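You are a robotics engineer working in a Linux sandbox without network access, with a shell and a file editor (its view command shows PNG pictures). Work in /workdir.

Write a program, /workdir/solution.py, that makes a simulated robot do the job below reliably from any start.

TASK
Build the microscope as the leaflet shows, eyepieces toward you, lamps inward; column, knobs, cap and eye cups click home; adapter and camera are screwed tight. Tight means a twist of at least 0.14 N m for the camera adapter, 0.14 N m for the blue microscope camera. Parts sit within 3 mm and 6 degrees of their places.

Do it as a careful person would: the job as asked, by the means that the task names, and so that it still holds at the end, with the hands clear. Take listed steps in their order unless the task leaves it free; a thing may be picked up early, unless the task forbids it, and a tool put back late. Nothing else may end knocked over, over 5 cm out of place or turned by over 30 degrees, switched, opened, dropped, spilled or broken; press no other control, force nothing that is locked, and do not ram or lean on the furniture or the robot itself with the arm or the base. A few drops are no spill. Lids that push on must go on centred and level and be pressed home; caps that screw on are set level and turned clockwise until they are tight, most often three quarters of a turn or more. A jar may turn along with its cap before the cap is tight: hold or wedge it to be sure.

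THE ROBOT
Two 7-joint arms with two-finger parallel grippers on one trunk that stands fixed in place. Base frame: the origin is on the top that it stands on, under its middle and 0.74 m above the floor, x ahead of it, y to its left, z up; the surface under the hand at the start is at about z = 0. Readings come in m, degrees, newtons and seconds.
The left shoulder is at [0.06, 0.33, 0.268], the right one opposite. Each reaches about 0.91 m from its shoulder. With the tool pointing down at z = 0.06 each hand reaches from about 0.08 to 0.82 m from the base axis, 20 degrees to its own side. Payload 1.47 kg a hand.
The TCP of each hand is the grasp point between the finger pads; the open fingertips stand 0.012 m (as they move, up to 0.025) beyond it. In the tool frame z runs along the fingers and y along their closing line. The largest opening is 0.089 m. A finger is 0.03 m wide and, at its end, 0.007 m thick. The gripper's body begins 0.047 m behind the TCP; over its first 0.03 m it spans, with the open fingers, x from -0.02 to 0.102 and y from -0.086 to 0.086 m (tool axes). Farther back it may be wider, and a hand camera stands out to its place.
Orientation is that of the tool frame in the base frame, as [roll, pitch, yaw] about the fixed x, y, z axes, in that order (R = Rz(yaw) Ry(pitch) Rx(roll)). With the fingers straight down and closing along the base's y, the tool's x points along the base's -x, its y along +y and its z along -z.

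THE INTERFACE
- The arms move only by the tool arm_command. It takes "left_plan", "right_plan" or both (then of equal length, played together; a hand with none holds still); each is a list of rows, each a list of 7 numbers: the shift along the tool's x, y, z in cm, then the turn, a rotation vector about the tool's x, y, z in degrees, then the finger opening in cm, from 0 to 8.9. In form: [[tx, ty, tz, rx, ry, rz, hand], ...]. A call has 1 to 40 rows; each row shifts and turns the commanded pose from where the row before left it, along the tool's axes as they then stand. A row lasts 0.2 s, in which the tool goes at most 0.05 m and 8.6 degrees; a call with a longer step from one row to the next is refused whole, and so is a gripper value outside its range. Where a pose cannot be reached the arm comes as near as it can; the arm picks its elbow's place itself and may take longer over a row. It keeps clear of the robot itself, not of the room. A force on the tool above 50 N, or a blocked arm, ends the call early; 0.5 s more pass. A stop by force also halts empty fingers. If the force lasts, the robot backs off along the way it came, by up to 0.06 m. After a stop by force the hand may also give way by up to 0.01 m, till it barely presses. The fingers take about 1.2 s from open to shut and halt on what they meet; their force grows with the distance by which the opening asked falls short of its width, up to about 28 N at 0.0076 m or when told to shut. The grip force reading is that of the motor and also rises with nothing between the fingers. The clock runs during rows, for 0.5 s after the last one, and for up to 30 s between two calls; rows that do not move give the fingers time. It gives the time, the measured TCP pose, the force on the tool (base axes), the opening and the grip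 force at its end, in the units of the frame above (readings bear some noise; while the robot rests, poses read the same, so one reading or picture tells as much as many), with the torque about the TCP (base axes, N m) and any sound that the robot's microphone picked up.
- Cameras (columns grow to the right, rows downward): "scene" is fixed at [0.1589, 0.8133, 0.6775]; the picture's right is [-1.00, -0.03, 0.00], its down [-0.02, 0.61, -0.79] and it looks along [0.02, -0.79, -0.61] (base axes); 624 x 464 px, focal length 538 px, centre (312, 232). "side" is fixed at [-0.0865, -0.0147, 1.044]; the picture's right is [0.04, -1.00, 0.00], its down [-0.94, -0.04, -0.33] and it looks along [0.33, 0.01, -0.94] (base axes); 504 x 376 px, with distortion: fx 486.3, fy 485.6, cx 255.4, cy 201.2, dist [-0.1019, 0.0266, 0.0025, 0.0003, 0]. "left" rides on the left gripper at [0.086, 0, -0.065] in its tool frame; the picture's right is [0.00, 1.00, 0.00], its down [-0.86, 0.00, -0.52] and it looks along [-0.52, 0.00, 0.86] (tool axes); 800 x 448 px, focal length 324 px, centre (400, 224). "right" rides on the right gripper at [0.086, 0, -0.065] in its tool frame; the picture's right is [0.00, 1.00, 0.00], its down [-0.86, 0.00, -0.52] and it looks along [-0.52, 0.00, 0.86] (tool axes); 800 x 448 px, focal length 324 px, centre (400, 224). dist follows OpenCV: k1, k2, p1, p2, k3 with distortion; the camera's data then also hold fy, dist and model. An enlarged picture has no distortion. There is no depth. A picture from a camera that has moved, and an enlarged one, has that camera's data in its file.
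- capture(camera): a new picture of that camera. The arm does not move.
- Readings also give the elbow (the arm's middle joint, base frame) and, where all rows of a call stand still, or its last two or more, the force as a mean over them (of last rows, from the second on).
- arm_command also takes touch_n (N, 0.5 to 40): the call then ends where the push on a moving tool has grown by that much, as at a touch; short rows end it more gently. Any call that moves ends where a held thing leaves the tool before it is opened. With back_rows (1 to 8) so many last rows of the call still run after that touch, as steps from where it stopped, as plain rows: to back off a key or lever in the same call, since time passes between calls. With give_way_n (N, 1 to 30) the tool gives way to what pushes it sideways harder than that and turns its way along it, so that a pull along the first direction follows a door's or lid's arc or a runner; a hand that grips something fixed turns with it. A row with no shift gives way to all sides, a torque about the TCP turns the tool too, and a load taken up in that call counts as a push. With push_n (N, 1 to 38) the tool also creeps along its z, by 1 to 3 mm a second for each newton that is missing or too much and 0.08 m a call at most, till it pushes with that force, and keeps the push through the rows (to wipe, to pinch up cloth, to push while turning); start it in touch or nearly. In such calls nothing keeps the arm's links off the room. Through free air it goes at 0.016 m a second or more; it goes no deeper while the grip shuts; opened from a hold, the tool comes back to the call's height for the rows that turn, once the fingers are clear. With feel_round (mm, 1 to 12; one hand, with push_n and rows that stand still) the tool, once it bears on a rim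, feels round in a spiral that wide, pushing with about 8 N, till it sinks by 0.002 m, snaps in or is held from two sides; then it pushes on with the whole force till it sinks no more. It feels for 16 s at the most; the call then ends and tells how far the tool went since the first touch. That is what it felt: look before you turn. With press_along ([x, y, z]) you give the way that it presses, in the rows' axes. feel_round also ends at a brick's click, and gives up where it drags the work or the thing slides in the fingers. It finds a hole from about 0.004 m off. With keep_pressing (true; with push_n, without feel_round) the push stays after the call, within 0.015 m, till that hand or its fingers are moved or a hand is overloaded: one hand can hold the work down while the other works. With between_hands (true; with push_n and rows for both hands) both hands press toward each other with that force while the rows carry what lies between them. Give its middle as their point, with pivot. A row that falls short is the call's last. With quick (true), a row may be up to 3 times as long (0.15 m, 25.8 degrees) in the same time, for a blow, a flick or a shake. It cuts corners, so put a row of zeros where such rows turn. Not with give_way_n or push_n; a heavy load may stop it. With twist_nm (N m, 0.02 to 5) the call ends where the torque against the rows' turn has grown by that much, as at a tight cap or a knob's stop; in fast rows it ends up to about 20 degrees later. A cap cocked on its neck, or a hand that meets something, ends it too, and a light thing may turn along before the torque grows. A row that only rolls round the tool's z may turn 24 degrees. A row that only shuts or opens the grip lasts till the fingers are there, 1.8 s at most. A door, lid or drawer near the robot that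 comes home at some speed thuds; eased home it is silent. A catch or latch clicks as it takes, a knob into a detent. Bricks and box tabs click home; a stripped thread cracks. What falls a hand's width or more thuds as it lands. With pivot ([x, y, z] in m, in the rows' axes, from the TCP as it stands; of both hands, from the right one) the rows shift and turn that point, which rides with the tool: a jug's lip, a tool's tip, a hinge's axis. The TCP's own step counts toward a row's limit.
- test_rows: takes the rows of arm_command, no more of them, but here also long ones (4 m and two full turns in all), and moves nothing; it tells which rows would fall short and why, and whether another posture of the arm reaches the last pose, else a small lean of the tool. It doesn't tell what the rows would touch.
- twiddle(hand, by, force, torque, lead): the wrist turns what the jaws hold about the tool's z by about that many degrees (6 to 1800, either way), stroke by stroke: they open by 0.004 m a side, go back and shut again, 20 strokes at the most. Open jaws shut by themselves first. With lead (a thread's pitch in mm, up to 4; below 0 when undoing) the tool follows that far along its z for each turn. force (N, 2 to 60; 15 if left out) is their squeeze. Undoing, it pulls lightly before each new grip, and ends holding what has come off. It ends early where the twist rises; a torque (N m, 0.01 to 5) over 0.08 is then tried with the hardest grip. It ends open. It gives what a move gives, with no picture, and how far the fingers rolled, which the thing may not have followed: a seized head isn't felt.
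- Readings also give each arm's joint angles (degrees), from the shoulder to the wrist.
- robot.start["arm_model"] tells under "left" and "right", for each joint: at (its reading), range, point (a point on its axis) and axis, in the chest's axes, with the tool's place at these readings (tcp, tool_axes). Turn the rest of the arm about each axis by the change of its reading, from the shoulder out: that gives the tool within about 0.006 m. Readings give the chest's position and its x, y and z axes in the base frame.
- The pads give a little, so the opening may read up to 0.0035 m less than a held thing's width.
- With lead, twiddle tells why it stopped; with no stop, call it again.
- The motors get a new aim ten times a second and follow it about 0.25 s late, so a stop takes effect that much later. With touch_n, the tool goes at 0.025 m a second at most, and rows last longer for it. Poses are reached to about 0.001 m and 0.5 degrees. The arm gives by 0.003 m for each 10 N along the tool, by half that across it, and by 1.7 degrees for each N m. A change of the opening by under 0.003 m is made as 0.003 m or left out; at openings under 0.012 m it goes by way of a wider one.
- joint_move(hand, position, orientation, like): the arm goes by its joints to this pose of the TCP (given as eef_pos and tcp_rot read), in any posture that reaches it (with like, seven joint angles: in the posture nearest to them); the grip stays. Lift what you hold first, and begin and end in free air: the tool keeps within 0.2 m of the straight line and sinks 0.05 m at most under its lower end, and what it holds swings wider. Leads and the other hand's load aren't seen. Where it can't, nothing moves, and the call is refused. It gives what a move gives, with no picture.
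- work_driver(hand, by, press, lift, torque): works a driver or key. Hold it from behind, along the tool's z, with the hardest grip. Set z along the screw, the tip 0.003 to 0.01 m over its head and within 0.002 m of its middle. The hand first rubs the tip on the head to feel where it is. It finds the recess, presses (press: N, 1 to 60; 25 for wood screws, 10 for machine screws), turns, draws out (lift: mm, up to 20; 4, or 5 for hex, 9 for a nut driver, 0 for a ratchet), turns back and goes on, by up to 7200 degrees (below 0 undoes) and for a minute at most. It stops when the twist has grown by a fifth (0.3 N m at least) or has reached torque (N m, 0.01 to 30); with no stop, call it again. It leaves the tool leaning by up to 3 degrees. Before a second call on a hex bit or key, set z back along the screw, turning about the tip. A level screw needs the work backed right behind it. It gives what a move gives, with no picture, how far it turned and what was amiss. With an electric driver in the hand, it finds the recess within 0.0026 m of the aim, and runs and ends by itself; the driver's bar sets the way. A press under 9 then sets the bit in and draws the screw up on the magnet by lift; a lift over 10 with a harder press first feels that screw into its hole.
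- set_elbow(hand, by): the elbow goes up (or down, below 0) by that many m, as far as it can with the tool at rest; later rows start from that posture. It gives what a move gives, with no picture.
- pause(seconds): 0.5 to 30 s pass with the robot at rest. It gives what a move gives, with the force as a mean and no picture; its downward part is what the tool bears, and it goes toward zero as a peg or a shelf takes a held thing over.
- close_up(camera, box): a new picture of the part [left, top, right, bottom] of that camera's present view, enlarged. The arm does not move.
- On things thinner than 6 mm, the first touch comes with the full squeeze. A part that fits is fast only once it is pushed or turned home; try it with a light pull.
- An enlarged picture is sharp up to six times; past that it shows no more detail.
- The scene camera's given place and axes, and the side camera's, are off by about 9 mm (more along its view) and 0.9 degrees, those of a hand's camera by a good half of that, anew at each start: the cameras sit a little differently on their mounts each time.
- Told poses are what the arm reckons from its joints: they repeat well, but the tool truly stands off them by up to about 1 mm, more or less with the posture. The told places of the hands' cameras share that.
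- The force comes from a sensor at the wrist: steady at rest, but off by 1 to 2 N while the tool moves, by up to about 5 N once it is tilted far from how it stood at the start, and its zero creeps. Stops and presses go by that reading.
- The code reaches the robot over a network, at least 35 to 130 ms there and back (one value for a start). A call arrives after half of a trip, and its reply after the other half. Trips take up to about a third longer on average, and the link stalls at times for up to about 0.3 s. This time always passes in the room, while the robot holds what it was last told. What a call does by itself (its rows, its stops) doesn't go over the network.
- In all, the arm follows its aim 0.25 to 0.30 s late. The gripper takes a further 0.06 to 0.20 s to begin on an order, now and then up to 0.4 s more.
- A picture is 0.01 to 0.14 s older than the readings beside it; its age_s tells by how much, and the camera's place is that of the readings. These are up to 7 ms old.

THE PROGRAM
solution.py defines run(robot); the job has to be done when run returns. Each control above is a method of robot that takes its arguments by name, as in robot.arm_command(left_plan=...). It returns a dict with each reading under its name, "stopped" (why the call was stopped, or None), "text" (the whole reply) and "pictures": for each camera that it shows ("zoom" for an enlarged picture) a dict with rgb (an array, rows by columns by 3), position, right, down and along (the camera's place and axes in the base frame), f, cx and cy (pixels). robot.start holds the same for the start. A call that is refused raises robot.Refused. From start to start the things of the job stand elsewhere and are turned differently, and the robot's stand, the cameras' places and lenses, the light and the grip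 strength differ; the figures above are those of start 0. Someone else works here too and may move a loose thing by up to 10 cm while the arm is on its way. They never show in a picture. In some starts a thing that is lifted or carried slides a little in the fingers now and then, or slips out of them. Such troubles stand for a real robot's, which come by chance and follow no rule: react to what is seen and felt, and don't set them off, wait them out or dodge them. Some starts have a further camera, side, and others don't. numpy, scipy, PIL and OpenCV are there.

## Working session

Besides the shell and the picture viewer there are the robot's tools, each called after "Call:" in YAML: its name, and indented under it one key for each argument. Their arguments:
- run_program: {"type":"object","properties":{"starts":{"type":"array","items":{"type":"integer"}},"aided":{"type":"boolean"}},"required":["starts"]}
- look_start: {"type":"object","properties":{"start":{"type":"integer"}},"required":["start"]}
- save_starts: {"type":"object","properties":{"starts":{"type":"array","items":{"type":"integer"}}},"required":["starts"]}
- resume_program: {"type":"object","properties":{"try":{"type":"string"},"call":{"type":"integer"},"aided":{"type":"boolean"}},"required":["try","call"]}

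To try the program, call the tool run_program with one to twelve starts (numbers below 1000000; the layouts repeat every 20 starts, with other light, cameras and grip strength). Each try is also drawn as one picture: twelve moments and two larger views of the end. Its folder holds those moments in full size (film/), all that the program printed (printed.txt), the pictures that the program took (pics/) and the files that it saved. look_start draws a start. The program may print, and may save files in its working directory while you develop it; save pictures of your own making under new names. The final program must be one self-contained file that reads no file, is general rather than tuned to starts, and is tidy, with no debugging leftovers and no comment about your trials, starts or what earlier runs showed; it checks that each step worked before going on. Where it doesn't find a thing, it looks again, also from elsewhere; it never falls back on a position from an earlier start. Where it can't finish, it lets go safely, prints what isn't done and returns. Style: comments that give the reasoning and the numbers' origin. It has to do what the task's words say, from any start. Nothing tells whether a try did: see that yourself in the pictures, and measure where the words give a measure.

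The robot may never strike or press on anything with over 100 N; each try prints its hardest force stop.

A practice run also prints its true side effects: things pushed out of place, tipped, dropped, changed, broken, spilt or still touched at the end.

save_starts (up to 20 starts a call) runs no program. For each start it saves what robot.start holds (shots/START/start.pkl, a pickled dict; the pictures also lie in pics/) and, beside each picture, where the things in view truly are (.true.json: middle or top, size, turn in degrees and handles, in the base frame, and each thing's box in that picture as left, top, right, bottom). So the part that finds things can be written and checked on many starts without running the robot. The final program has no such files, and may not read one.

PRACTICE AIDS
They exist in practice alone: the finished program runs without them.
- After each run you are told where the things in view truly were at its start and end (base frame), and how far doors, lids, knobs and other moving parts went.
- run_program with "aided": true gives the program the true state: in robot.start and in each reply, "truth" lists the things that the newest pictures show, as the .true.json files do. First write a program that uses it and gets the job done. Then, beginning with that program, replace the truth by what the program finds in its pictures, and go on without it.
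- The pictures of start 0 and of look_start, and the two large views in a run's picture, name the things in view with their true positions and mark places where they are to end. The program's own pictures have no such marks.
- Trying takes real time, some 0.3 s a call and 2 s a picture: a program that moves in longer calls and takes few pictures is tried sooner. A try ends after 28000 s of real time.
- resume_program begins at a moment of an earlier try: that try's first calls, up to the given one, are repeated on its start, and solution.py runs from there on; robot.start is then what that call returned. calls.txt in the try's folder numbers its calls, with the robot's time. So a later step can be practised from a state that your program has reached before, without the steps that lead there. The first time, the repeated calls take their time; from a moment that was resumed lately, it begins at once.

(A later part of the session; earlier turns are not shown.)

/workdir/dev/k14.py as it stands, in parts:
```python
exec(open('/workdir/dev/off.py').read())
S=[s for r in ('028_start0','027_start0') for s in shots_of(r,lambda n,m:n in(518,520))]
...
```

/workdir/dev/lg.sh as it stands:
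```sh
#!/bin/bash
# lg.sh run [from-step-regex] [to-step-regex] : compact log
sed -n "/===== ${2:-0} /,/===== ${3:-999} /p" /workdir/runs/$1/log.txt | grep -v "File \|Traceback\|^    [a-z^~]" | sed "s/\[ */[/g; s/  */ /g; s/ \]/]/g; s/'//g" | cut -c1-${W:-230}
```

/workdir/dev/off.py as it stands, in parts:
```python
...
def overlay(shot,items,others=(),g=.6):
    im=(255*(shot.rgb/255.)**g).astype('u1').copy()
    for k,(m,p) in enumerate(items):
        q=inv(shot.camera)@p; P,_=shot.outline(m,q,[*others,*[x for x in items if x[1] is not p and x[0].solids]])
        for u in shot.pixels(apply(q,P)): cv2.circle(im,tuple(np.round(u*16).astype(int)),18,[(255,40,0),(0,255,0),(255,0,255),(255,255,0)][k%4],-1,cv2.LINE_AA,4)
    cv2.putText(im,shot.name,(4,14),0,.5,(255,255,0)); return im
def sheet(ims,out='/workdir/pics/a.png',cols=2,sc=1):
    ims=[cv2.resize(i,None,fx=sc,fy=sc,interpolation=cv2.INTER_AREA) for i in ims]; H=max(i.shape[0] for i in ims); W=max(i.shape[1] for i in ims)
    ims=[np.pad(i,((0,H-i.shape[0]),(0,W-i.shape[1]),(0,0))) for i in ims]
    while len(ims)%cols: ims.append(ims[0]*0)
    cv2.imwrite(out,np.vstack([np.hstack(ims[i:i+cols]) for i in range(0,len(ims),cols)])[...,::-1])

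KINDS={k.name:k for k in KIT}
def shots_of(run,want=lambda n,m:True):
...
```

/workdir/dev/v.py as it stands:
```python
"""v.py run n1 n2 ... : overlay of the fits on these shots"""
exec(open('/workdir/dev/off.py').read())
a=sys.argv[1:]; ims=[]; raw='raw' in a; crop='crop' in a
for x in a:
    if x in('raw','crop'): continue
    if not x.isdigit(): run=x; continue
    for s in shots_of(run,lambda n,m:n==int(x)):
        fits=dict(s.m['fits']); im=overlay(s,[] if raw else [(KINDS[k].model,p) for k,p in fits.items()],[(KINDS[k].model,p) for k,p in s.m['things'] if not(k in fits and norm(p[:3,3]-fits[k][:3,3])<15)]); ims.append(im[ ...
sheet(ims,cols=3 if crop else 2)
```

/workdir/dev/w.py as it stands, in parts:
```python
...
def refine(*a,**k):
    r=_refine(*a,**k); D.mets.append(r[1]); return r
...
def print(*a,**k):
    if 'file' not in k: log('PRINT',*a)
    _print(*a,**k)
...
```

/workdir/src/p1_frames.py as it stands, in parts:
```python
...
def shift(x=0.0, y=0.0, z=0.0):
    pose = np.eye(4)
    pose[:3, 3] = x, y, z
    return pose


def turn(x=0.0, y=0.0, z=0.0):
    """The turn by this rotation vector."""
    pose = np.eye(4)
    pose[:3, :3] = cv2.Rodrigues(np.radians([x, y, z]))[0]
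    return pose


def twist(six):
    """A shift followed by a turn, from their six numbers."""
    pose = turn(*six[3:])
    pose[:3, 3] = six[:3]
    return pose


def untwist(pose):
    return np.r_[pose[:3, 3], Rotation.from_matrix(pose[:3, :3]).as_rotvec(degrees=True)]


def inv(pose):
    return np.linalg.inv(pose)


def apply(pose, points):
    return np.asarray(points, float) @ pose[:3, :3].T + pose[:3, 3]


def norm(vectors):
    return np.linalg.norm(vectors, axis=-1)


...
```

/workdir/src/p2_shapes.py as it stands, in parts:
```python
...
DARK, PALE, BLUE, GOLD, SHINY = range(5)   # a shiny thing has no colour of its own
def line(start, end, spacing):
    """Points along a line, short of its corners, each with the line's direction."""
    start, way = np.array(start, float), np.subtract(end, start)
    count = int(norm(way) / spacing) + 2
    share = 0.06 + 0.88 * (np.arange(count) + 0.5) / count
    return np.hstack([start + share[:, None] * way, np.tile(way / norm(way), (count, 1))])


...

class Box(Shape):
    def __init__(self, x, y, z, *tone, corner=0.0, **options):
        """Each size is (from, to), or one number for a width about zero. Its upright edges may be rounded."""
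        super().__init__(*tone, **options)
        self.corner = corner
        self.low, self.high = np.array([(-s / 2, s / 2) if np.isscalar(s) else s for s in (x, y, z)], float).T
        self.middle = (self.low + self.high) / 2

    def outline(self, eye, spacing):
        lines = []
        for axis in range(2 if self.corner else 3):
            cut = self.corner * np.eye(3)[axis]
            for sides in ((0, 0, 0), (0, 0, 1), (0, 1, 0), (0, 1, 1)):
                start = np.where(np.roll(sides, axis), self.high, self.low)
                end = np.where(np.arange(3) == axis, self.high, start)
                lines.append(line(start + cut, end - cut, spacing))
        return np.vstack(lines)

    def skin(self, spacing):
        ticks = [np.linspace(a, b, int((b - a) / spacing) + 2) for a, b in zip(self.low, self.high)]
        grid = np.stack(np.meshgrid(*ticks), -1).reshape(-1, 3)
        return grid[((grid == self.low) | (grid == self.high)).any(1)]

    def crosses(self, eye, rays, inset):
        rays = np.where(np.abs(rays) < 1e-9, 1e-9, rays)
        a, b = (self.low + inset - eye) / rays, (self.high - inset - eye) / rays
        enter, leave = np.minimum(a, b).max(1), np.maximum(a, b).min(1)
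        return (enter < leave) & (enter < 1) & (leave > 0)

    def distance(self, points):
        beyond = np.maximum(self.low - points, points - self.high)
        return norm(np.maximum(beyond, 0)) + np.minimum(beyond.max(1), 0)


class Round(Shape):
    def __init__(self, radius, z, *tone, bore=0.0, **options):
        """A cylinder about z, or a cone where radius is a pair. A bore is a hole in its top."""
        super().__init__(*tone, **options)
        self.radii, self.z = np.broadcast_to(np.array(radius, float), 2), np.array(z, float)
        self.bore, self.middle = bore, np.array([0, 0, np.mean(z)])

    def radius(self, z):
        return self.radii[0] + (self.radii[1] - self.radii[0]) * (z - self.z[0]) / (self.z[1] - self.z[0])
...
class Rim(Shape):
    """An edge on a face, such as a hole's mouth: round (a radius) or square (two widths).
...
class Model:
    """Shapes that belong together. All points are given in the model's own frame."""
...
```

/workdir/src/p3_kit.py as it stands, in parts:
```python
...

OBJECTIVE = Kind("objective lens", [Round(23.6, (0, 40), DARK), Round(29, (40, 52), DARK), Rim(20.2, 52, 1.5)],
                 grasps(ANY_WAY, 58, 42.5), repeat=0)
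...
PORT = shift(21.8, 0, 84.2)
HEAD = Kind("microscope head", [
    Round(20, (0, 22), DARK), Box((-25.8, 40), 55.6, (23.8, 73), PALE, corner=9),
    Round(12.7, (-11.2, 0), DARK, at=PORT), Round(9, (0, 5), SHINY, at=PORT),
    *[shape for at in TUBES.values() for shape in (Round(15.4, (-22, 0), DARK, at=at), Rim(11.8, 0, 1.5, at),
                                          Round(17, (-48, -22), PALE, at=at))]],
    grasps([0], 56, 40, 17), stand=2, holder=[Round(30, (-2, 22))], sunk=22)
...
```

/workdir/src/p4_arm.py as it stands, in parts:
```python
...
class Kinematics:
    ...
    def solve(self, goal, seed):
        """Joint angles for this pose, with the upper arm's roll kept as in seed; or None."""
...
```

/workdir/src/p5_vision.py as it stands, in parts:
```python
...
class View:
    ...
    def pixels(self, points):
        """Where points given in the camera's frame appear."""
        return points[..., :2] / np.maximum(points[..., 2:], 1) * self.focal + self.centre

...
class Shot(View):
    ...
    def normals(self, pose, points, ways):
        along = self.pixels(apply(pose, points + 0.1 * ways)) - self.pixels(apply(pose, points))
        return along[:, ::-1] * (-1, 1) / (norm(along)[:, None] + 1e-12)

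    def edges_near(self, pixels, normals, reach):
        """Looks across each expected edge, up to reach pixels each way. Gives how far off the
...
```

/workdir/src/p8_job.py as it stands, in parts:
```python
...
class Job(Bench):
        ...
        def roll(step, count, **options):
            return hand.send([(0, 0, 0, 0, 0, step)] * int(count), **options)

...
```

View /workdir/pics/a.png

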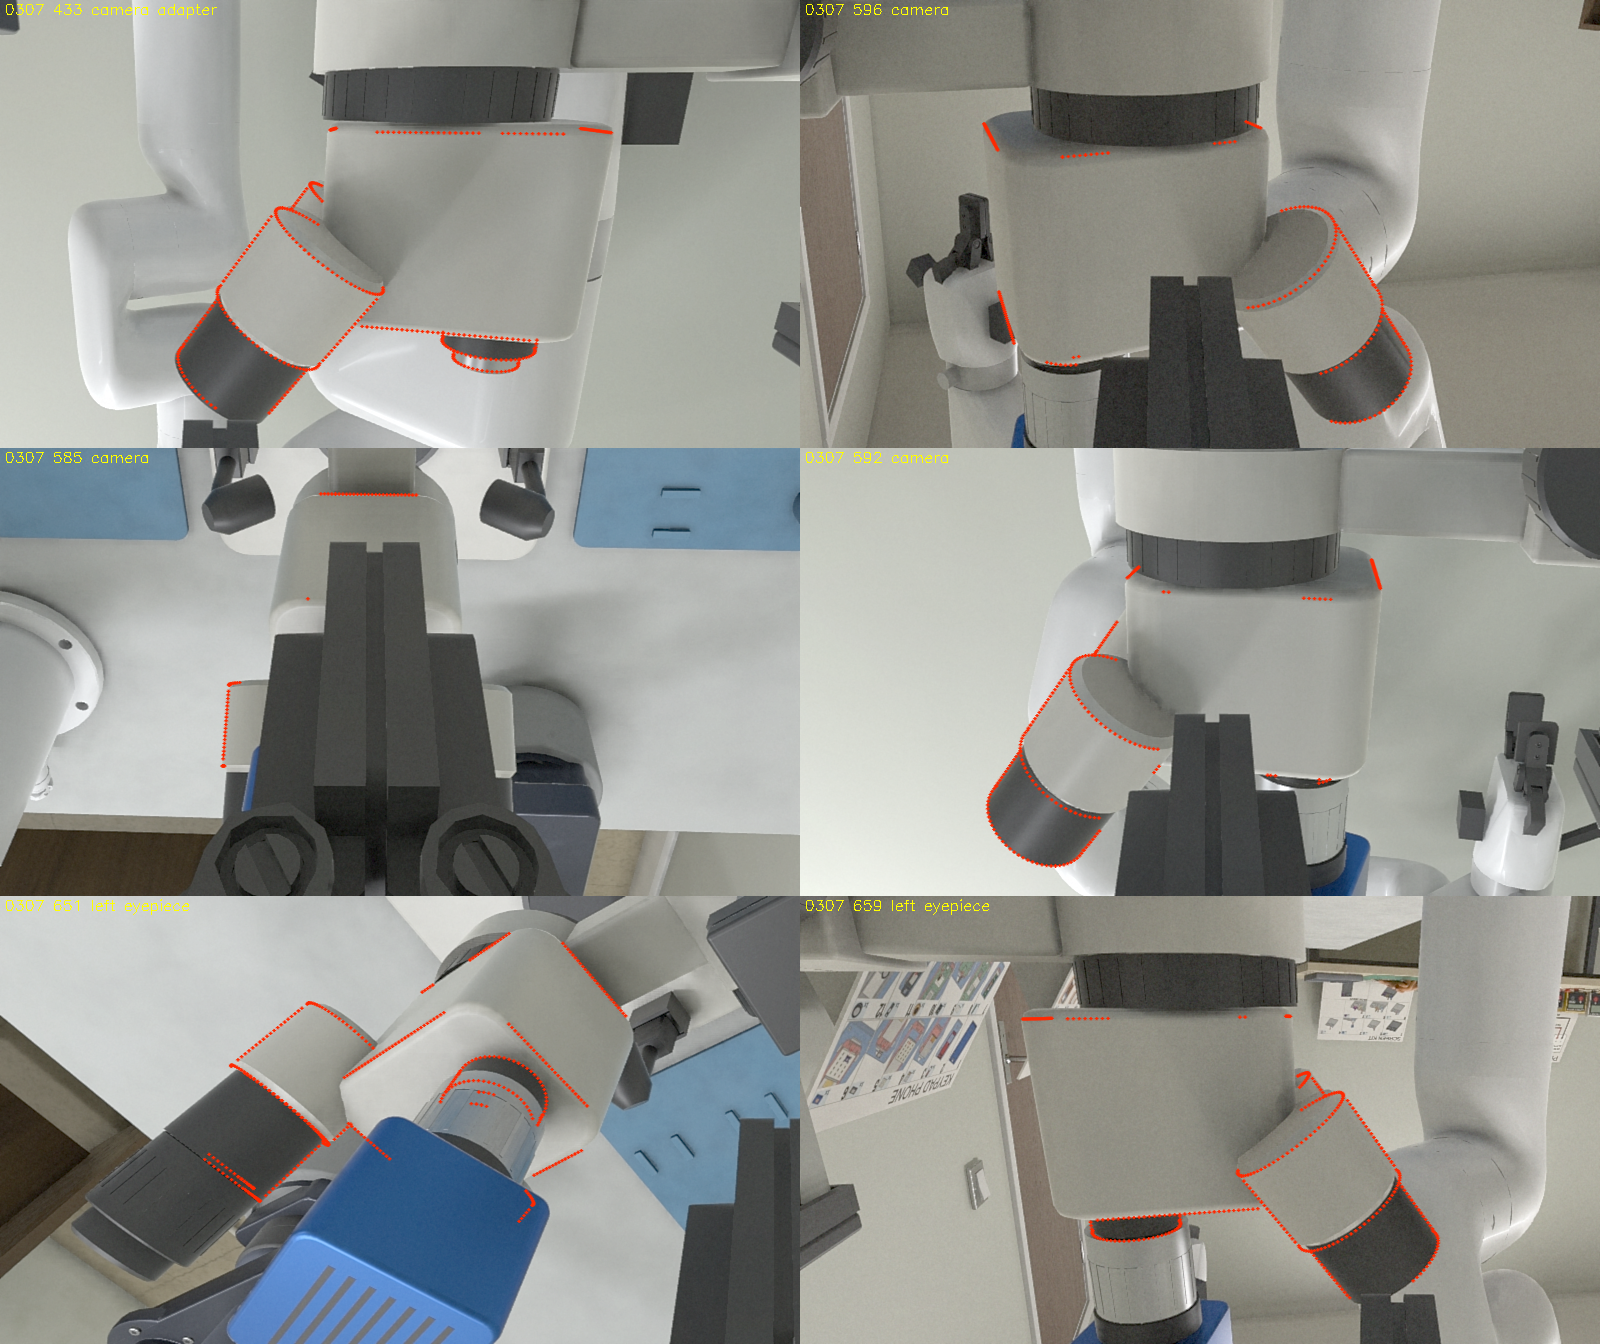

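```bash
cd /workdir && cp -r src src_030 && python3 - <<'E'
import re
p='/workdir/src/p2_shapes.py'; s=open(p).read()
old=s[s.index('class Box(Shape):'):s.index('class Round(Shape):')]
new='''class Box(Shape):
    def __init__(self, x, y, z, *tone, corner=0.0, soft=0.0, **options):
        """Each size is (from, to), or one number for a width about zero. Its upright edges may be
        rounded by `corner`, and those round its top and bottom by `soft`."""
        super().__init__(*tone, **options)
        self.low, self.high = np.array([(-s / 2, s / 2) if np.isscalar(s) else s for s in (x, y, z)], float).T
        self.middle, self.soft = (self.low + self.high) / 2, soft
        # Its core is a prism with some facets to a corner. The box lies `soft` outside of that.
        facets = 3 if corner > soft else 0
        half = (self.high - self.low) / 2 - (corner, corner, soft)
        plan = np.array([half[:2] * signs + (corner - soft) * np.array([np.cos(angle), np.sin(angle)])
                         for quarter, signs in enumerate(((1, 1), (-1, 1), (-1, -1), (1, -1)))
                         for angle in np.pi / 2 * (quarter + np.linspace(0, 1, facets + 1))])
        bottom, top = (self.middle + np.c_[plan, np.full(len(plan), z)] for z in (-half[2], half[2]))
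        walls = np.cross(top - np.roll(top, 1, axis=0), (0, 0, 1))
        self.normals = np.vstack([walls / norm(walls)[:, None], (0, 0, -1), (0, 0, 1)])
        self.offsets = (self.normals * np.vstack([top, bottom[0], top[0]])).sum(1)
        self.lines = [edge for i in range(len(plan)) for edge in (   # ends, the two faces, and whether it's sharp
            (bottom[i - 1], bottom[i], i, -2, not soft), (top[i - 1], top[i], i, -1, not soft),
            (bottom[i], top[i], i, (i + 1) % len(plan), not corner))]

    def outline(self, eye, spacing):
        """Its sharp edges, and of the rounded ones those along which the view grazes it."""
        facing = self.normals @ eye > self.offsets
        lines = []
        for start, end, one, other, sharp in self.lines:
            if sharp or facing[one] != facing[other]:
                across = np.cross(end - start, eye - start)
                outward = self.soft * np.sign(across @ (start - self.middle)) * across / (norm(across) + 1e-9)
                lines.append(line(start + outward, end + outward, spacing))
        return np.vstack(lines or [np.zeros((0, 6))])

    def skin(self, spacing):
        ticks = [np.linspace(a, b, int((b - a) / spacing) + 2) for a, b in zip(self.low, self.high)]
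        grid = np.stack(np.meshgrid(*ticks), -1).reshape(-1, 3)
        return grid[((grid == self.low) | (grid == self.high)).any(1)]

    def crosses(self, eye, rays, inset):
        rates = rays @ self.normals.T
        shares = (self.offsets + 0.6 * self.soft - inset - self.normals @ eye) / np.where(rates == 0, 1e-9, rates)
        return np.where(rates < 0, shares, 0).max(1) < np.where(rates < 0, 1, shares).min(1)

    def distance(self, points):
        beyond = np.maximum(self.low - points, points - self.high)
        return norm(np.maximum(beyond, 0)) + np.minimum(beyond.max(1), 0)


'''
s=s.replace(old,new); open(p,'w').write(s)
E
cat > dev/k15.py <<'E'
"""fit the head's dimensions"""
exec(open('/workdir/dev/off.py').read())
S=[]
for r in ('030_start7','030_start3','030_start4'):
    S+=[s for s in shots_of(r,lambda n,m:any(k=='microscope head' for k,p in m['fits']))]
print(len(S))
names='x0 x1 w z0 z1 corner soft px pz pr sr tx ty tz ang tr tl br bl mr'.split()
p=np.array([-25.8,40,55.6,23.8,73,9,2,21.8,84.2,12.7,9,-50.1,31,91.7,35,15.4,22,17,46,11.8])
def M(p,seated):
    x0,x1,w,z0,z1,corner,soft,px,pz,pr,sr,tx,ty,tz,ang,tr,tl,br,bl,mr=p
    T=[shift(tx,y,tz)@turn(y=-ang) for y in(ty,-ty)]; P=shift(px,0,pz)
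    return Model(Round(29,(10,22),DARK) if seated else Round(20,(0,22),DARK), Box((x0,x1),w,(z0,z1),PALE,corner=corner,soft=soft),
      Round(pr,(z1-pz,0),DARK,at=P),Round(sr,(0,5),SHINY,at=P),
      *[sh for at in T for sh in (Round(tr,(-tl,0),DARK,at=at),Rim(mr,0,1.5,at),Round(br,(-bl,-tl),PALE,at=at))])
V=[]
for s in S:
    pose=dict(s.m['fits'])['microscope head']; seated=pose[2,3]>100 and not (s.m['held'] and s.m['held'][0]=='microscope head')
    oth=[(KINDS[k].model,q) for k,q in s.m['things'] if k not in('microscope head','objective lens')]
    if not seated and pose[2,3]<50: oth.append((HEAD.holder,pose))
    s.in_front=[b for b in s.in_front if b[0] is not HEAD.model]
    m=M(p,seated); best=(0,None)
    g0=shift(260,90,123)@turn(y=-1.5) if seated else pose
    for g in (pose,g0):
        q,met=refine(m,g,[s],g,(2,2,2,1,1,3),oth)
        if met>best[0]: best=met,q
    n=len(s.outline(m,inv(s.camera)@best[1],oth)[0]) if best[1] is not None else 0
    if best[0]>.5 and n>130: V.append([s,best[1],seated,oth])
print(len(V))
V=V[::max(1,len(V)//24)]
for it,reach in enumerate((2,1.5,1,.7,.5,.5)):
    # linearise: move each edge point by parameter change
    A=[];b=[];W=[];mets=[]
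    for k,(s,pose,seated,oth) in enumerate(V):
        m=M(p,seated); pose,met=refine(m,pose,[s],pose,(2,2,2,1,1,3),oth,(reach,reach)); V[k][1]=pose; mets.append(met)
        c=inv(s.camera)@pose; pts,w=s.outline(m,c,oth); seen=apply(c,pts); sc=s.focal/np.median(seen[:,2]); px=s.pixels(seen); nr=s.normals(c,pts,w)
        o,st=s.edges_near(px,nr,reach*sc); res=o/sc; wt=st/(1+(res/(reach/3))**2)
        J=np.zeros((len(pts),len(p)+6*len(V)))
        from scipy.spatial import cKDTree
        for i in range(len(p)):
            q=p.copy(); q[i]+=.05; p2,w2=M(q,seated).outline(inv(c)[:3,3],1.5); d,ix=cKDTree(np.c_[p2,3*w2]).query(np.c_[pts,3*w])
            px2=s.pixels(apply(c,p2[ix])); J[:,i]=np.where(d<.3,((px2-px)*nr).sum(1)/sc/.05,0)
        for i in range(6):
            J[:,len(p)+6*k+i]=((s.pixels(apply(c@twist(.01*np.eye(6)[i]),pts))-px)*nr).sum(1)/sc/.01
        A.append(J);b.append(res);W.append(wt*30/(wt.sum()+1))
    A=np.vstack(A);b=np.concatenate(b);W=np.concatenate(W)/.15**2
    pr=np.r_[np.ones(len(p))*1.,np.tile([4,4,4,1,1,1],len(V))]
    d=np.linalg.solve(A.T*W@A+np.diag(pr),A.T*W@b); p=p+d[:len(p)]; p[6]=max(p[6],.1)
    for k in range(len(V)): V[k][1]=V[k][1]@twist(d[len(p)+6*k:][:6])
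    print(round(np.mean(mets),3),dict(zip(names,p.round(2).tolist())),flush=True)
for (s,pose,seated,oth),m in zip(V,mets): print(s.name,round(m,2),untwist(pose).round(1).tolist())
sheet([overlay(s,[(M(p,se),q)],oth) for s,q,se,oth in V[::len(V)//6][:6]],cols=2)
E
time python3 dev/k15.py
```

```text
97
89
0.592 {'x0': -26.16, 'x1': 40.11, 'w': 55.77, 'z0': 22.86, 'z1': 73.55, 'corner': 10.95, 'soft': 2.28, 'px': 21.96, 'pz': 83.94, 'pr': 12.76, 'sr': 8.91, 'tx': -50.02, 'ty': 31.06, 'tz': 91.68, 'ang': 35.01, 'tr': 15.42, 'tl': 22.12, 'br': 16.89, 'bl': 47.03, 'mr': 11.92}
0.713 {'x0': -26.21, 'x1': 40.02, 'w': 55.85, 'z0': 22.45, 'z1': 73.97, 'corner': 11.38, 'soft': 2.71, 'px': 21.95, 'pz': 83.85, 'pr': 12.81, 'sr': 8.91, 'tx': -50.02, 'ty': 31.06, 'tz': 91.68, 'ang': 35.05, 'tr': 15.42, 'tl': 22.09, 'br': 16.91, 'bl': 47.4, 'mr': 11.95}
0.773 {'x0': -26.24, 'x1': 39.99, 'w': 55.93, 'z0': 22.28, 'z1': 74.16, 'corner': 11.62, 'soft': 3.02, 'px': 21.93, 'pz': 83.83, 'pr': 12.83, 'sr': 8.94, 'tx': -49.97, 'ty': 31.04, 'tz': 91.71, 'ang': 35.01, 'tr': 15.4, 'tl': 22.01, 'br': 16.97, 'bl': 47.47, 'mr': 11.9}
0.79 {'x0': -26.27, 'x1': 39.96, 'w': 55.97, 'z0': 22.21, 'z1': 74.24, 'corner': 11.72, 'soft': 3.19, 'px': 21.89, 'pz': 83.86, 'pr': 12.85, 'sr': 8.95, 'tx': -49.95, 'ty': 31.03, 'tz': 91.72, 'ang': 35.01, 'tr': 15.4, 'tl': 21.94, 'br': 16.98, 'bl': 47.5, 'mr': 11.89}
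0.792 {'x0': -26.27, 'x1': 39.94, 'w': 55.98, 'z0': 22.15, 'z1': 74.27, 'corner': 11.75, 'soft': 3.26, 'px': 21.89, 'pz': 83.89, 'pr': 12.84, 'sr': 8.95, 'tx': -49.94, 'ty': 31.02, 'tz': 91.72, 'ang': 35.01, 'tr': 15.4, 'tl': 21.9, 'br': 16.98, 'bl': 47.51, 'mr': 11.88}
0.792 {'x0': -26.27, 'x1': 39.91, 'w': 55.97, 'z0': 22.11, 'z1': 74.3, 'corner': 11.74, 'soft': 3.29, 'px': 21.88, 'pz': 83.92, 'pr': 12.84, 'sr': 8.95, 'tx': -49.94, 'ty': 31.01, 'tz': 91.72, 'ang': 35.02, 'tr': 15.4, 'tl': 21.88, 'br': 16.98, 'bl': 47.54, 'mr': 11.87}
0307 400 head 0.8 [389.3, -178.1, 6.7, 0.1, -0.3, 0.0]
0307 420 head 0.71 [260.0, 90.6, 123.5, -0.0, -1.0, -0.1]
0307 439 camera adapter 0.92 [256.6, 90.0, 120.6, -0.1, -2.7, -0.6]
0307 492 camera adapter 0.7 [260.3, 91.0, 121.9, 0.3, -1.0, -3.0]
0307 530 camera 0.81 [256.6, 87.1, 119.2, 0.8, -2.8, 19.0]
0307 592 camera 0.8 [255.7, 87.5, 119.9, -0.3, -2.6, -6.1]
0307 604 camera 0.82 [255.9, 89.4, 119.3, -0.3, -2.6, -6.2]
0307 629 left eyepiece 0.85 [257.0, 91.0, 119.3, -0.0, -2.8, -1.4]
0307 651 left eyepiece 0.67 [259.5, 91.1, 121.8, 0.3, -1.2, 4.2]
0307 663 left eyepiece 0.74 [256.1, 89.0, 119.4, 0.5, -2.7, 3.2]
0307 679 left eyepiece 0.82 [256.3, 88.6, 119.6, -0.4, -2.9, -0.5]
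0307 709 right eyepiece 0.79 [256.7, 91.1, 118.9, 0.1, -2.6, 0.3]
0307 726 right eyepiece 0.8 [256.3, 90.8, 120.6, -0.2, -2.8, -0.8]
0307 848 right eye cup 0.74 [256.1, 91.0, 118.9, -0.3, -3.1, 5.1]
0307 859 right eye cup 0.78 [255.1, 88.7, 119.1, 0.9, -3.0, 6.1]
0303 411 head 0.95 [390.5, -177.7, 5.9, 0.0, -0.5, 0.0]
0303 430 head 0.82 [261.4, 90.2, 122.7, -0.1, -1.0, 0.1]
0303 449 camera adapter 0.9 [261.8, 89.9, 122.8, -0.1, -0.7, 1.3]
0303 502 camera 0.71 [259.9, 89.0, 122.8, -0.3, -0.9, 0.5]
0303 569 left eyepiece 0.82 [261.1, 89.4, 123.1, 0.1, -1.1, 1.3]
0303 593 right eyepiece 0.86 [261.0, 89.1, 123.5, -0.1, -0.8, 0.7]
0303 607 right eyepiece 0.77 [261.5, 89.4, 123.5, 0.0, -0.7, 0.9]
0304 476 head 0.99 [259.2, 89.1, 164.2, 0.1, -0.4, -0.4]
0304 497 head 0.81 [257.4, 89.7, 119.8, -0.3, -2.5, -0.0]
0304 517 head 0.79 [257.5, 89.2, 120.0, -0.2, -2.4, -0.9]
0304 533 head 0.73 [257.8, 88.7, 120.9, -1.5, -2.7, 1.7]
0304 552 camera adapter 0.78 [257.7, 89.2, 120.7, -0.6, -2.8, 0.7]
0304 600 camera adapter 0.68 [256.5, 88.5, 119.8, -0.2, -2.6, 0.8]
0304 670 camera 0.83 [259.0, 88.6, 123.2, -0.3, -0.7, 0.9]
0304 697 left eyepiece 0.59 [253.8, 88.8, 121.5, -0.4, -2.0, -3.0]
real	1m11.574s
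user	1m11.383s
sys	0m0.812s
```

View /workdir/pics/a.png

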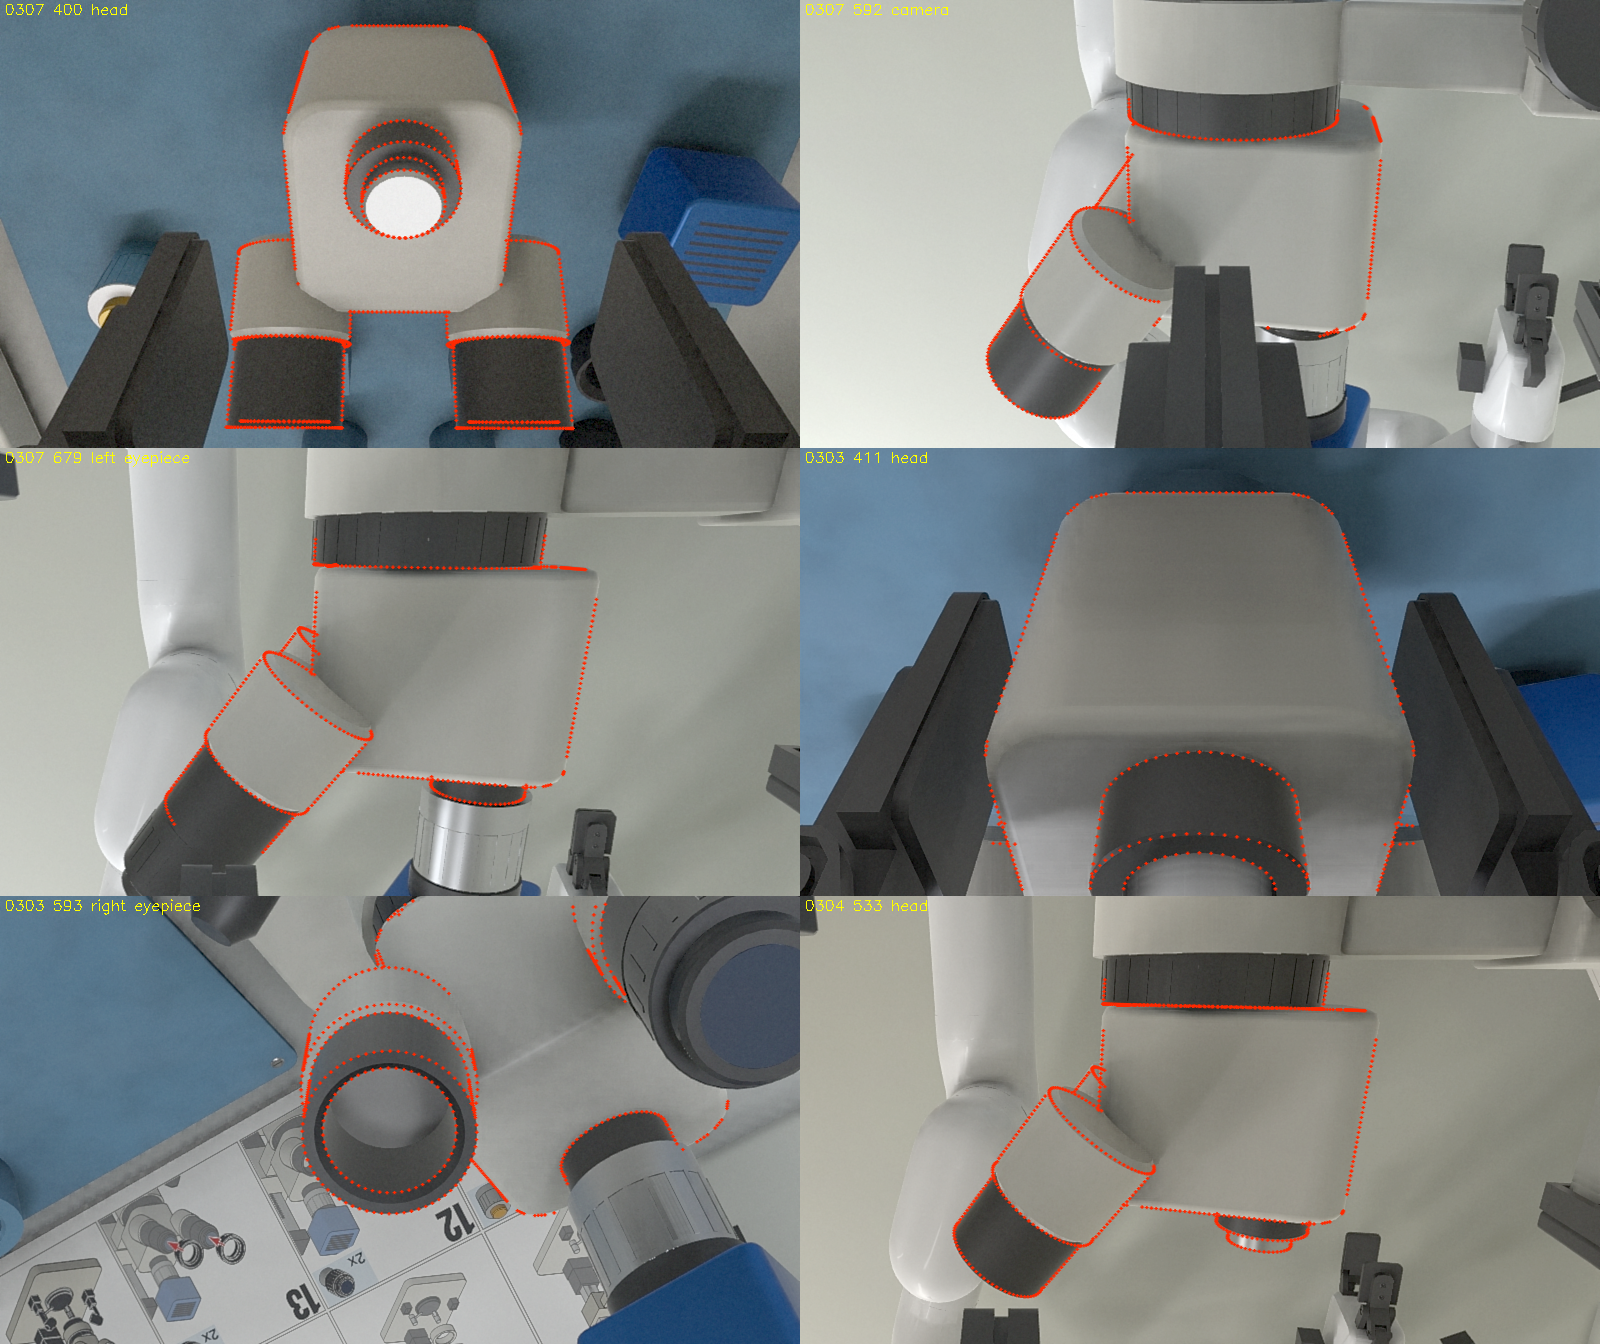

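```bash
cd /workdir && W=165 bash dev/lg.sh 030_start7 13 99 | awk '($1>=492 && $1<=545)' | sed 's/\[stops so far.*//' | grep -v "swing\|CHOSE"
```

```text
492 SEE microscope head [492] True met [0.65, 0.6, 0.25, 0.61, 0.24, 0.16, 0.24, 0.13, 0.12, 0.14, 0.09] moved [3.3 2. 0.2 0.3 0.7 -0.4] at [259.7 90.5 120.9 0.1 -1.
493 l 1 t964 p [373.2 87.6 301.2] y60 F [-0.1 0.2 -0.2] M [-0.02, -0.02, 0.01] w0.0 
495 SEE microscope head [495] True met [0.63, 0.58, 0.44, 0.67, 0.68, 0.43, 0.46, 0.19, 0.31, 0.19, 0.18] moved [1.3 1.4 0.9 0. 0.9 1.5] at [261. 91.8 121.8 0.1 -0.7
496 l 10 {touch_n: 3} t970 p [225.1 173.8 200.1] y71 F [-5.5 0.8 1.3] M [0.14, -0.22, 0.83] w0.0 
497 l 16 {touch_n: 5} t974 p [219.9 161. 197.5] y71 F [-5.6 0.9 1.4] M [0.14, -0.25, 0.85] w0.0 [heard: pop]
498 l 4 t975 p [230.4 210.9 206.1] y69 F [-5.6 0.6 1.6] M [0.19, -0.24, 0.84] w0.0 
499 SEE microscope head [499] False met [0.17, 0.14, 0.2, 0.2, 0.17, 0.2, 0.18, 0.27, 0.13, 0.37, 0.16] moved [-0. 0. 0. 0. -0. 0.] at [261. 91.8 121.8 0.1 -0.7 -1.2
500 l 1 t977 p [230.4 210.8 206.2] y69 F [-5.7 0.5 1.5] M [0.17, -0.25, 0.86] w0.0 
502 SEE microscope head [502] False met [0.19, 0.18, 0.23, 0.16, 0.17, 0.15, 0.15, 0.18, 0.16, 0.33, 0.17] moved [-0. 0. 0. 0. -0. 0.] at [261. 91.8 121.8 0.1 -0.7 -
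503 l 10 {touch_n: 3} t982 p [270.9 155.2 162.5] y73 F [-5.6 0.5 1.3] M [0.15, -0.23, 0.85] w0.0 
504 l 15 {touch_n: 5} t985 p [268.6 148.1 161.4] y72 F [-6.4 2.4 1.9] M [0.1, -0.22, 0.79] w0.0 [TOUCH]
505 l 4 t986 p [280.8 192.9 169.5] y70 F [-5.5 0.6 1.2] M [0.12, -0.23, 0.84] w0.0 
506 SEE microscope head [506] False met [0.22, 0.24, 0.25, 0.22, 0.24, 0.14, 0.22, 0.18, 0.19, 0.36, 0.19] moved [-0. 0. 0. 0. -0. 0.] at [261. 91.8 121.8 0.1 -0.7 -
507 l 1 t988 p [280.9 193. 169.6] y70 F [-5.6 0.7 1.3] M [0.14, -0.23, 0.85] w0.0 
509 SEE microscope head [509] False met [0.18, 0.21, 0.22, 0.21, 0.21, 0.14, 0.22, 0.19, 0.21, 0.39, 0.19] moved [-0. 0. 0. 0. -0. 0.] at [261. 91.8 121.8 0.1 -0.7 -
510 l 11 {touch_n: 3} t993 p [270.4 154.4 162.] y72 F [-5.5 0.6 1.1] M [0.14, -0.22, 0.84] w0.0 
511 l 14 {touch_n: 5} t996 p [268.3 147.4 160.3] y72 F [-6.3 2.6 1.7] M [0.13, -0.23, 0.8] w0.0 [TOUCH]
512 l 4 t997 p [281.1 193.2 170.7] y71 F [-5.3 0.7 1.5] M [0.17, -0.23, 0.81] w0.0 
513 SEE microscope head [513] False met [0.21, 0.21, 0.24, 0.23, 0.24, 0.18, 0.21, 0.16, 0.2, 0.35, 0.2] moved [-0. 0. 0. 0. -0. 0.] at [261. 91.8 121.8 0.1 -0.7 -1.
514 l 1 t999 p [281.1 193.1 170.6] y71 F [-5.3 0.8 1.2] M [0.13, -0.22, 0.81] w0.0 
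516 SEE microscope head [516] True met [0.2, 0.21, 0.22, 0.22, 0.24, 0.17, 0.18, 0.17, 0.17, 0.43, 0.19] moved [-3.1 -1. -3.2 0.2 -0.3 27.1] at [258. 90.8 118.6 0.2 
517 l 11 {touch_n: 3} t1004 p [266.4 153.1 159.4] y72 F [-5.4 0.4 1.1] M [0.12, -0.22, 0.82] w0.0 
518 l 13 {touch_n: 5} t1007 p [265.6 144.9 157.7] y71 F [-5.7 4.1 2.4] M [0.04, -0.24, 0.79] w0.0 
519 l 4 t1009 p [280.1 190.9 170.] y71 F [-5.5 0.5 1.] M [0.1, -0.22, 0.83] w0.0 
519 ===== 14 camera real 2152
521 r 1 t1012 p [429.3 -360. 400.1] y-0 F [0.2 0.2 0.2] M [-0.05, 0.01, 0.0] w56.4 
523 SEE microscope camera [523] True met [0.84, 0.47, 0.63, 0.65, 0.68] moved [0.3 1.3 -0.2 0. -0. 0.] at [356. -286.6 3.8 0. -0. 82.]
524 r 18 {touch_n: 6} t1020 p [356.1 -287.2 41.5] y-98 F [0. -0.1 0.2] M [0.0, -0.03, 0.0] w56.4 
525 SEE microscope camera [525] True met [0.83, 0.79, 0.54, 0.82, 0.83] moved [-0.1 -0. 0.2 -0. 0. 0.1] at [355.9 -286.6 4. 0. -0. 82.1]
525 SEE microscope camera [523, 525] True met [0.84, 0.66, 0.69, 0.69, 0.6] moved [0. -0.1 0. 0. 0. -0.1] at [356. -286.7 4. 0. -0. 82.]
526 r 1 t1023 p [356.1 -287.2 41.7] y-98 F [0.4 0. 0.4] M [-0.04, 0.02, -0.01] w42.0 
527 r 4 {touch_n: 25} t1024 p [355.9 -287.3 49.6] y-98 F [0.4 0.2 -0.6] M [-0.07, 0.03, -0.01] w42.0 
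528 l 1 t1025 p [299.6 619.6 349.9] y50 F [-0.3 -0.4 0.1] M [0.05, -0.06, 0.01] w0.0 
530 SEE microscope head [530] True met [0.65, 0.37, 0.46, 0.57, 0.67, 0.37, 0.66, 0.34, 0.42, 0.3, 0.22] moved [-0.7 -0.3 -0. -0.2 -1.3 -4.3] at [257.5 90.3 118.5 0.
531 l 11 {touch_n: 3} t1031 p [218.7 170.5 195.8] y66 F [-5.8 0.6 1.4] M [0.16, -0.25, 0.88] w0.0 
532 l 13 {touch_n: 5} t1034 p [214.9 160.5 193.2] y66 F [-5.4 0.8 1.2] M [0.12, -0.22, 0.83] w0.0 
533 r 4 t1036 p [356.1 -286.7 89.7] y-98 F [-0.1 0.2 -0.8] M [-0.05, -0.05, 0.0] w42.0 
535 SEE camera adapter [535] True met [0.25, 0.29, 0.19, 0.26, 0.92] moved [0.6 -3.6 1.3 -0.2 0.1 -0.] at [274.9 93.4 203.6 0.5 -3. 23.5]
536 r 3 t1043 p [266.6 90.1 358.] y-156 F [0.1 0.2 -0.9] M [-0.05, -0.01, 0.0] w42.0 
537 r 16 {touch_n: 6} t1047 p [270.7 92.1 291.] y-156 F [0.2 0.2 -0.4] M [-0.07, 0.01, 0.0] w42.0 
538 SEE camera adapter [535, 538] True met [0.84, 0.66, 0.57, 0.22, 0.17] moved [-0.4 -0.2 1.2 0.3 -0. 0.] at [274.4 93.4 204.8 0.8 -3. 23.5]
538 HOLD 538 [1.0] moved [-0.5 -0. -0. -0.1 0.3 0.]
539 r 4 {touch_n: 5} t1049 p [270.1 91.4 285.8] y-157 F [0. 0.4 -0.7] M [-0.08, -0.02, -0.01] w42.0 
544 CREEP [0.5 0.3 0.] -> [0.3 -0. 0.] 0.0 p [270.4 91.3 276.3] F [0.1 0.6 -0.7]
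545 r 1 t1057 p [270.4 91.3 276.5] y-157 F [-0.1 0.4 -0.1] M [-0.08, -0.05, -0.01] w46.1 
```

```bash
cd /workdir && W=175 bash dev/lg.sh 030_start4 5 6 | sed 's/\[0\.[0-9]*, [0-9., ]*\] moved/moved/' | grep -v "swing" | sed -n '8,24p;38,64p' ; python3 dev/v.py 030_start4 186 188 192 195 234 231 2>&1 | tail -1
```

```text
186 SEE focus arm [184, 186] True met [0.9] moved [-0.1 -0.2 -0.1 0. 0. -0.1] at [403. 313.6 4.1 0. 0.1 0.]
187 l 1 t385 p [368.4 313.4 46.5] y-180 F [0.5 0.5 -0.3] M [-0.07, -0.01, 0.02] w54.0 
188 l 4 {touch_n: 25} t387 p [368.5 312.7 54.4] y-180 F [0.1 0.4 -3.5] M [-0.07, 0.01, 0.0] w54.0 
189 l 4 t389 p [368.2 313.5 94.5] y-180 F [0.3 0.3 -3.2] M [-0.05, 0.04, 0.01] w54.0 
191 SEE column [191] True met [0.89] moved [0.3 -0.6 -0.2 0.1 0.6 -0.] at [371.5 88.1 24.1 -0.1 0.5 -0.2]
192 l 5 t392 p [340.3 89. 328.7] y180 F [0. 0.5 -3.3] M [-0.08, 0.0, 0.01] w54.0 
193 l 16 {touch_n: 6} t396 p [339.4 88.3 262.8] y180 F [0.1 0.5 -3.3] M [-0.08, 0.0, 0.01] w54.0 
194 SEE column [191, 194] True met [0.89] moved [0. -0. -0. 0.1 0.3 -0.] at [370.6 88.2 24.1 -0.1 0.8 -0.2]
194 HOLD 194 moved [-0.2 0.1 0.1 0. 0. -0.]
195 l 5 {touch_n: 5} t399 p [338.6 88.7 256.3] y180 F [0. 0.3 -3.2] M [-0.05, -0.01, 0.02] w54.0 
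200 CREEP [-0.6 0.3 0.] -> [-0. -0. 0.] -0.2 p [339. 88.4 246.9] F [0.2 0.6 -3.2]
200 in off [-0.1 -0.1 111.7]
201 l 40 {touch_n: 8} t408 p [339.4 88.4 242.7] y-180 F [-0.2 0.8 -3.] M [-0.06, 0.0, 0.02] w54.0 [TOUCH]
202 l 4 t410 p [339. 88.2 246.7] y180 F [0. 0.3 -3.3] M [-0.05, 0.0, 0.01] w54.0 
204 CREEP [1.3 -0.2 -0.] -> [0.2 -0. -0.] 0.2 p [337.9 88.4 246.6] F [-0.1 0.3 -3.2]
205 l 40 {touch_n: 8} t415 p [337.3 88.9 242.4] y180 F [0. 0.7 -3.2] M [-0.08, -0.01, 0.02] w54.0 [TOUCH]
206 l 4 t417 p [338.3 88.5 246.5] y180 F [0. 0.3 -3.5] M [-0.05, 0.0, 0.01] w54.0 
225 l 40 {touch_n: 8} t449 p [338.3 89.6 229.1] y180 F [0.8 0.2 -3.2] M [-0.06, 0.03, -0.02] w54.0 [TOUCH]
226 l 37 {touch_n: 9} t450 p [338.3 89.6 229.] y180 F [0.5 1.1 -2.6] M [-0.07, 0.07, -0.01] w54.0 [TOUCH]
227 l 37 {touch_n: 11} t452 p [338.3 89.6 228.9] y180 F [0.3 1. -2.3] M [-0.04, 0.06, -0.01] w54.0 [TOUCH]
227 out off [-0.1 1.4 94.]
227 PRINT The focus arm: it sticks 94 mm short of home.
228 l 9 {touch_n: 15} t454 p [337.5 88.6 255.8] y180 F [0.1 0.7 -3.5] M [-0.11, 0.01, 0.01] w54.0 
229 l 21 {touch_n: 15} t459 p [340.9 88.9 327.9] y180 F [0. 0.5 -3.3] M [-0.08, 0.0, 0.0] w54.0 
231 SEE column [231] True met [0.88] moved [-0. 0.1 -0.1 0.1 0.1 -0.1] at [370.2 88.6 24.1 0. 1. -0.3]
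232 l 5 t463 p [340.3 87.7 329.6] y180 F [0. 0.4 -3.1] M [-0.07, 0.0, 0.0] w54.0 
233 l 16 {touch_n: 6} t467 p [339.8 89.1 263.1] y180 F [0. 0.5 -3.2] M [-0.08, 0.01, 0.01] w54.0 
234 SEE column [231, 234] True met [0.89] moved [-0. -0. 0. 0. 0.1 -0.1] at [369.9 88.6 24.1 0. 1. -0.4]
234 HOLD 234 moved [0.9 0. 0.1 0. -2.5 -0.1]
235 l 5 {touch_n: 5} t469 p [340.4 88. 256.4] y180 F [0.2 0.2 -3.] M [-0.03, 0.03, 0.01] w54.0 
240 CREEP [0.1 -0.5 -0.] -> [-0.2 -0.1 0.] 0.4 p [339.9 88.4 247.6] F [-0.1 0.3 -3.1]
240 in off [-0. 0.1 112.5]
241 l 40 {touch_n: 8} t479 p [339.9 89.3 241.7] y180 F [-0.5 1.2 -3.5] M [-0.02, 0.03, 0.03] w54.0 [TOUCH]
242 l 4 t480 p [339.9 88.5 246.3] y180 F [0. 0.5 -3.4] M [-0.08, 0.01, 0.01] w54.0 
244 CREEP [1.3 0.1 -0.] -> [0.3 0.2 -0.] 0.4 p [338.9 88.6 247.5] F [0.1 0.4 -3.1]
245 l 40 {touch_n: 8} t486 p [339. 89.5 241.] y180 F [1.1 2.5 -3.8] M [0.01, -0.07, 0.04] w54.0 [TOUCH]
246 l 39 {touch_n: 9} t488 p [339.3 89.5 225.9] y180 F [4.3 1.3 -3.8] M [-0.06, -0.03, -0.04] w54.0 [TOUCH]
247 l 36 {touch_n: 11} t489 p [339.4 89.4 223.2] y180 F [3.3 1.3 -3.3] M [-0.07, -0.06, 0.01] w54.0 [TOUCH]
247 out off [-0.1 1.1 88.1]
247 PRINT The focus arm: it sticks 88 mm short of home.
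248 l 11 {touch_n: 15} t492 p [338.5 87.6 256.3] y179 F [-0.1 0.4 -3.2] M [-0.06, -0.02, 0.0] w54.0 
249 l 21 {touch_n: 15} t497 p [341.1 87.4 330.4] y179 F [-0.1 0.3 -3.3] M [-0.04, -0.03, 0.01] w54.0 
251 l 12 {touch_n: 6} t502 p [368.3 313.1 50.6] y180 F [0. 0.2 -3.3] M [-0.04, -0.01, 0.01] w54.0 
251 in off [-0.9 -0.3 3.9]
```

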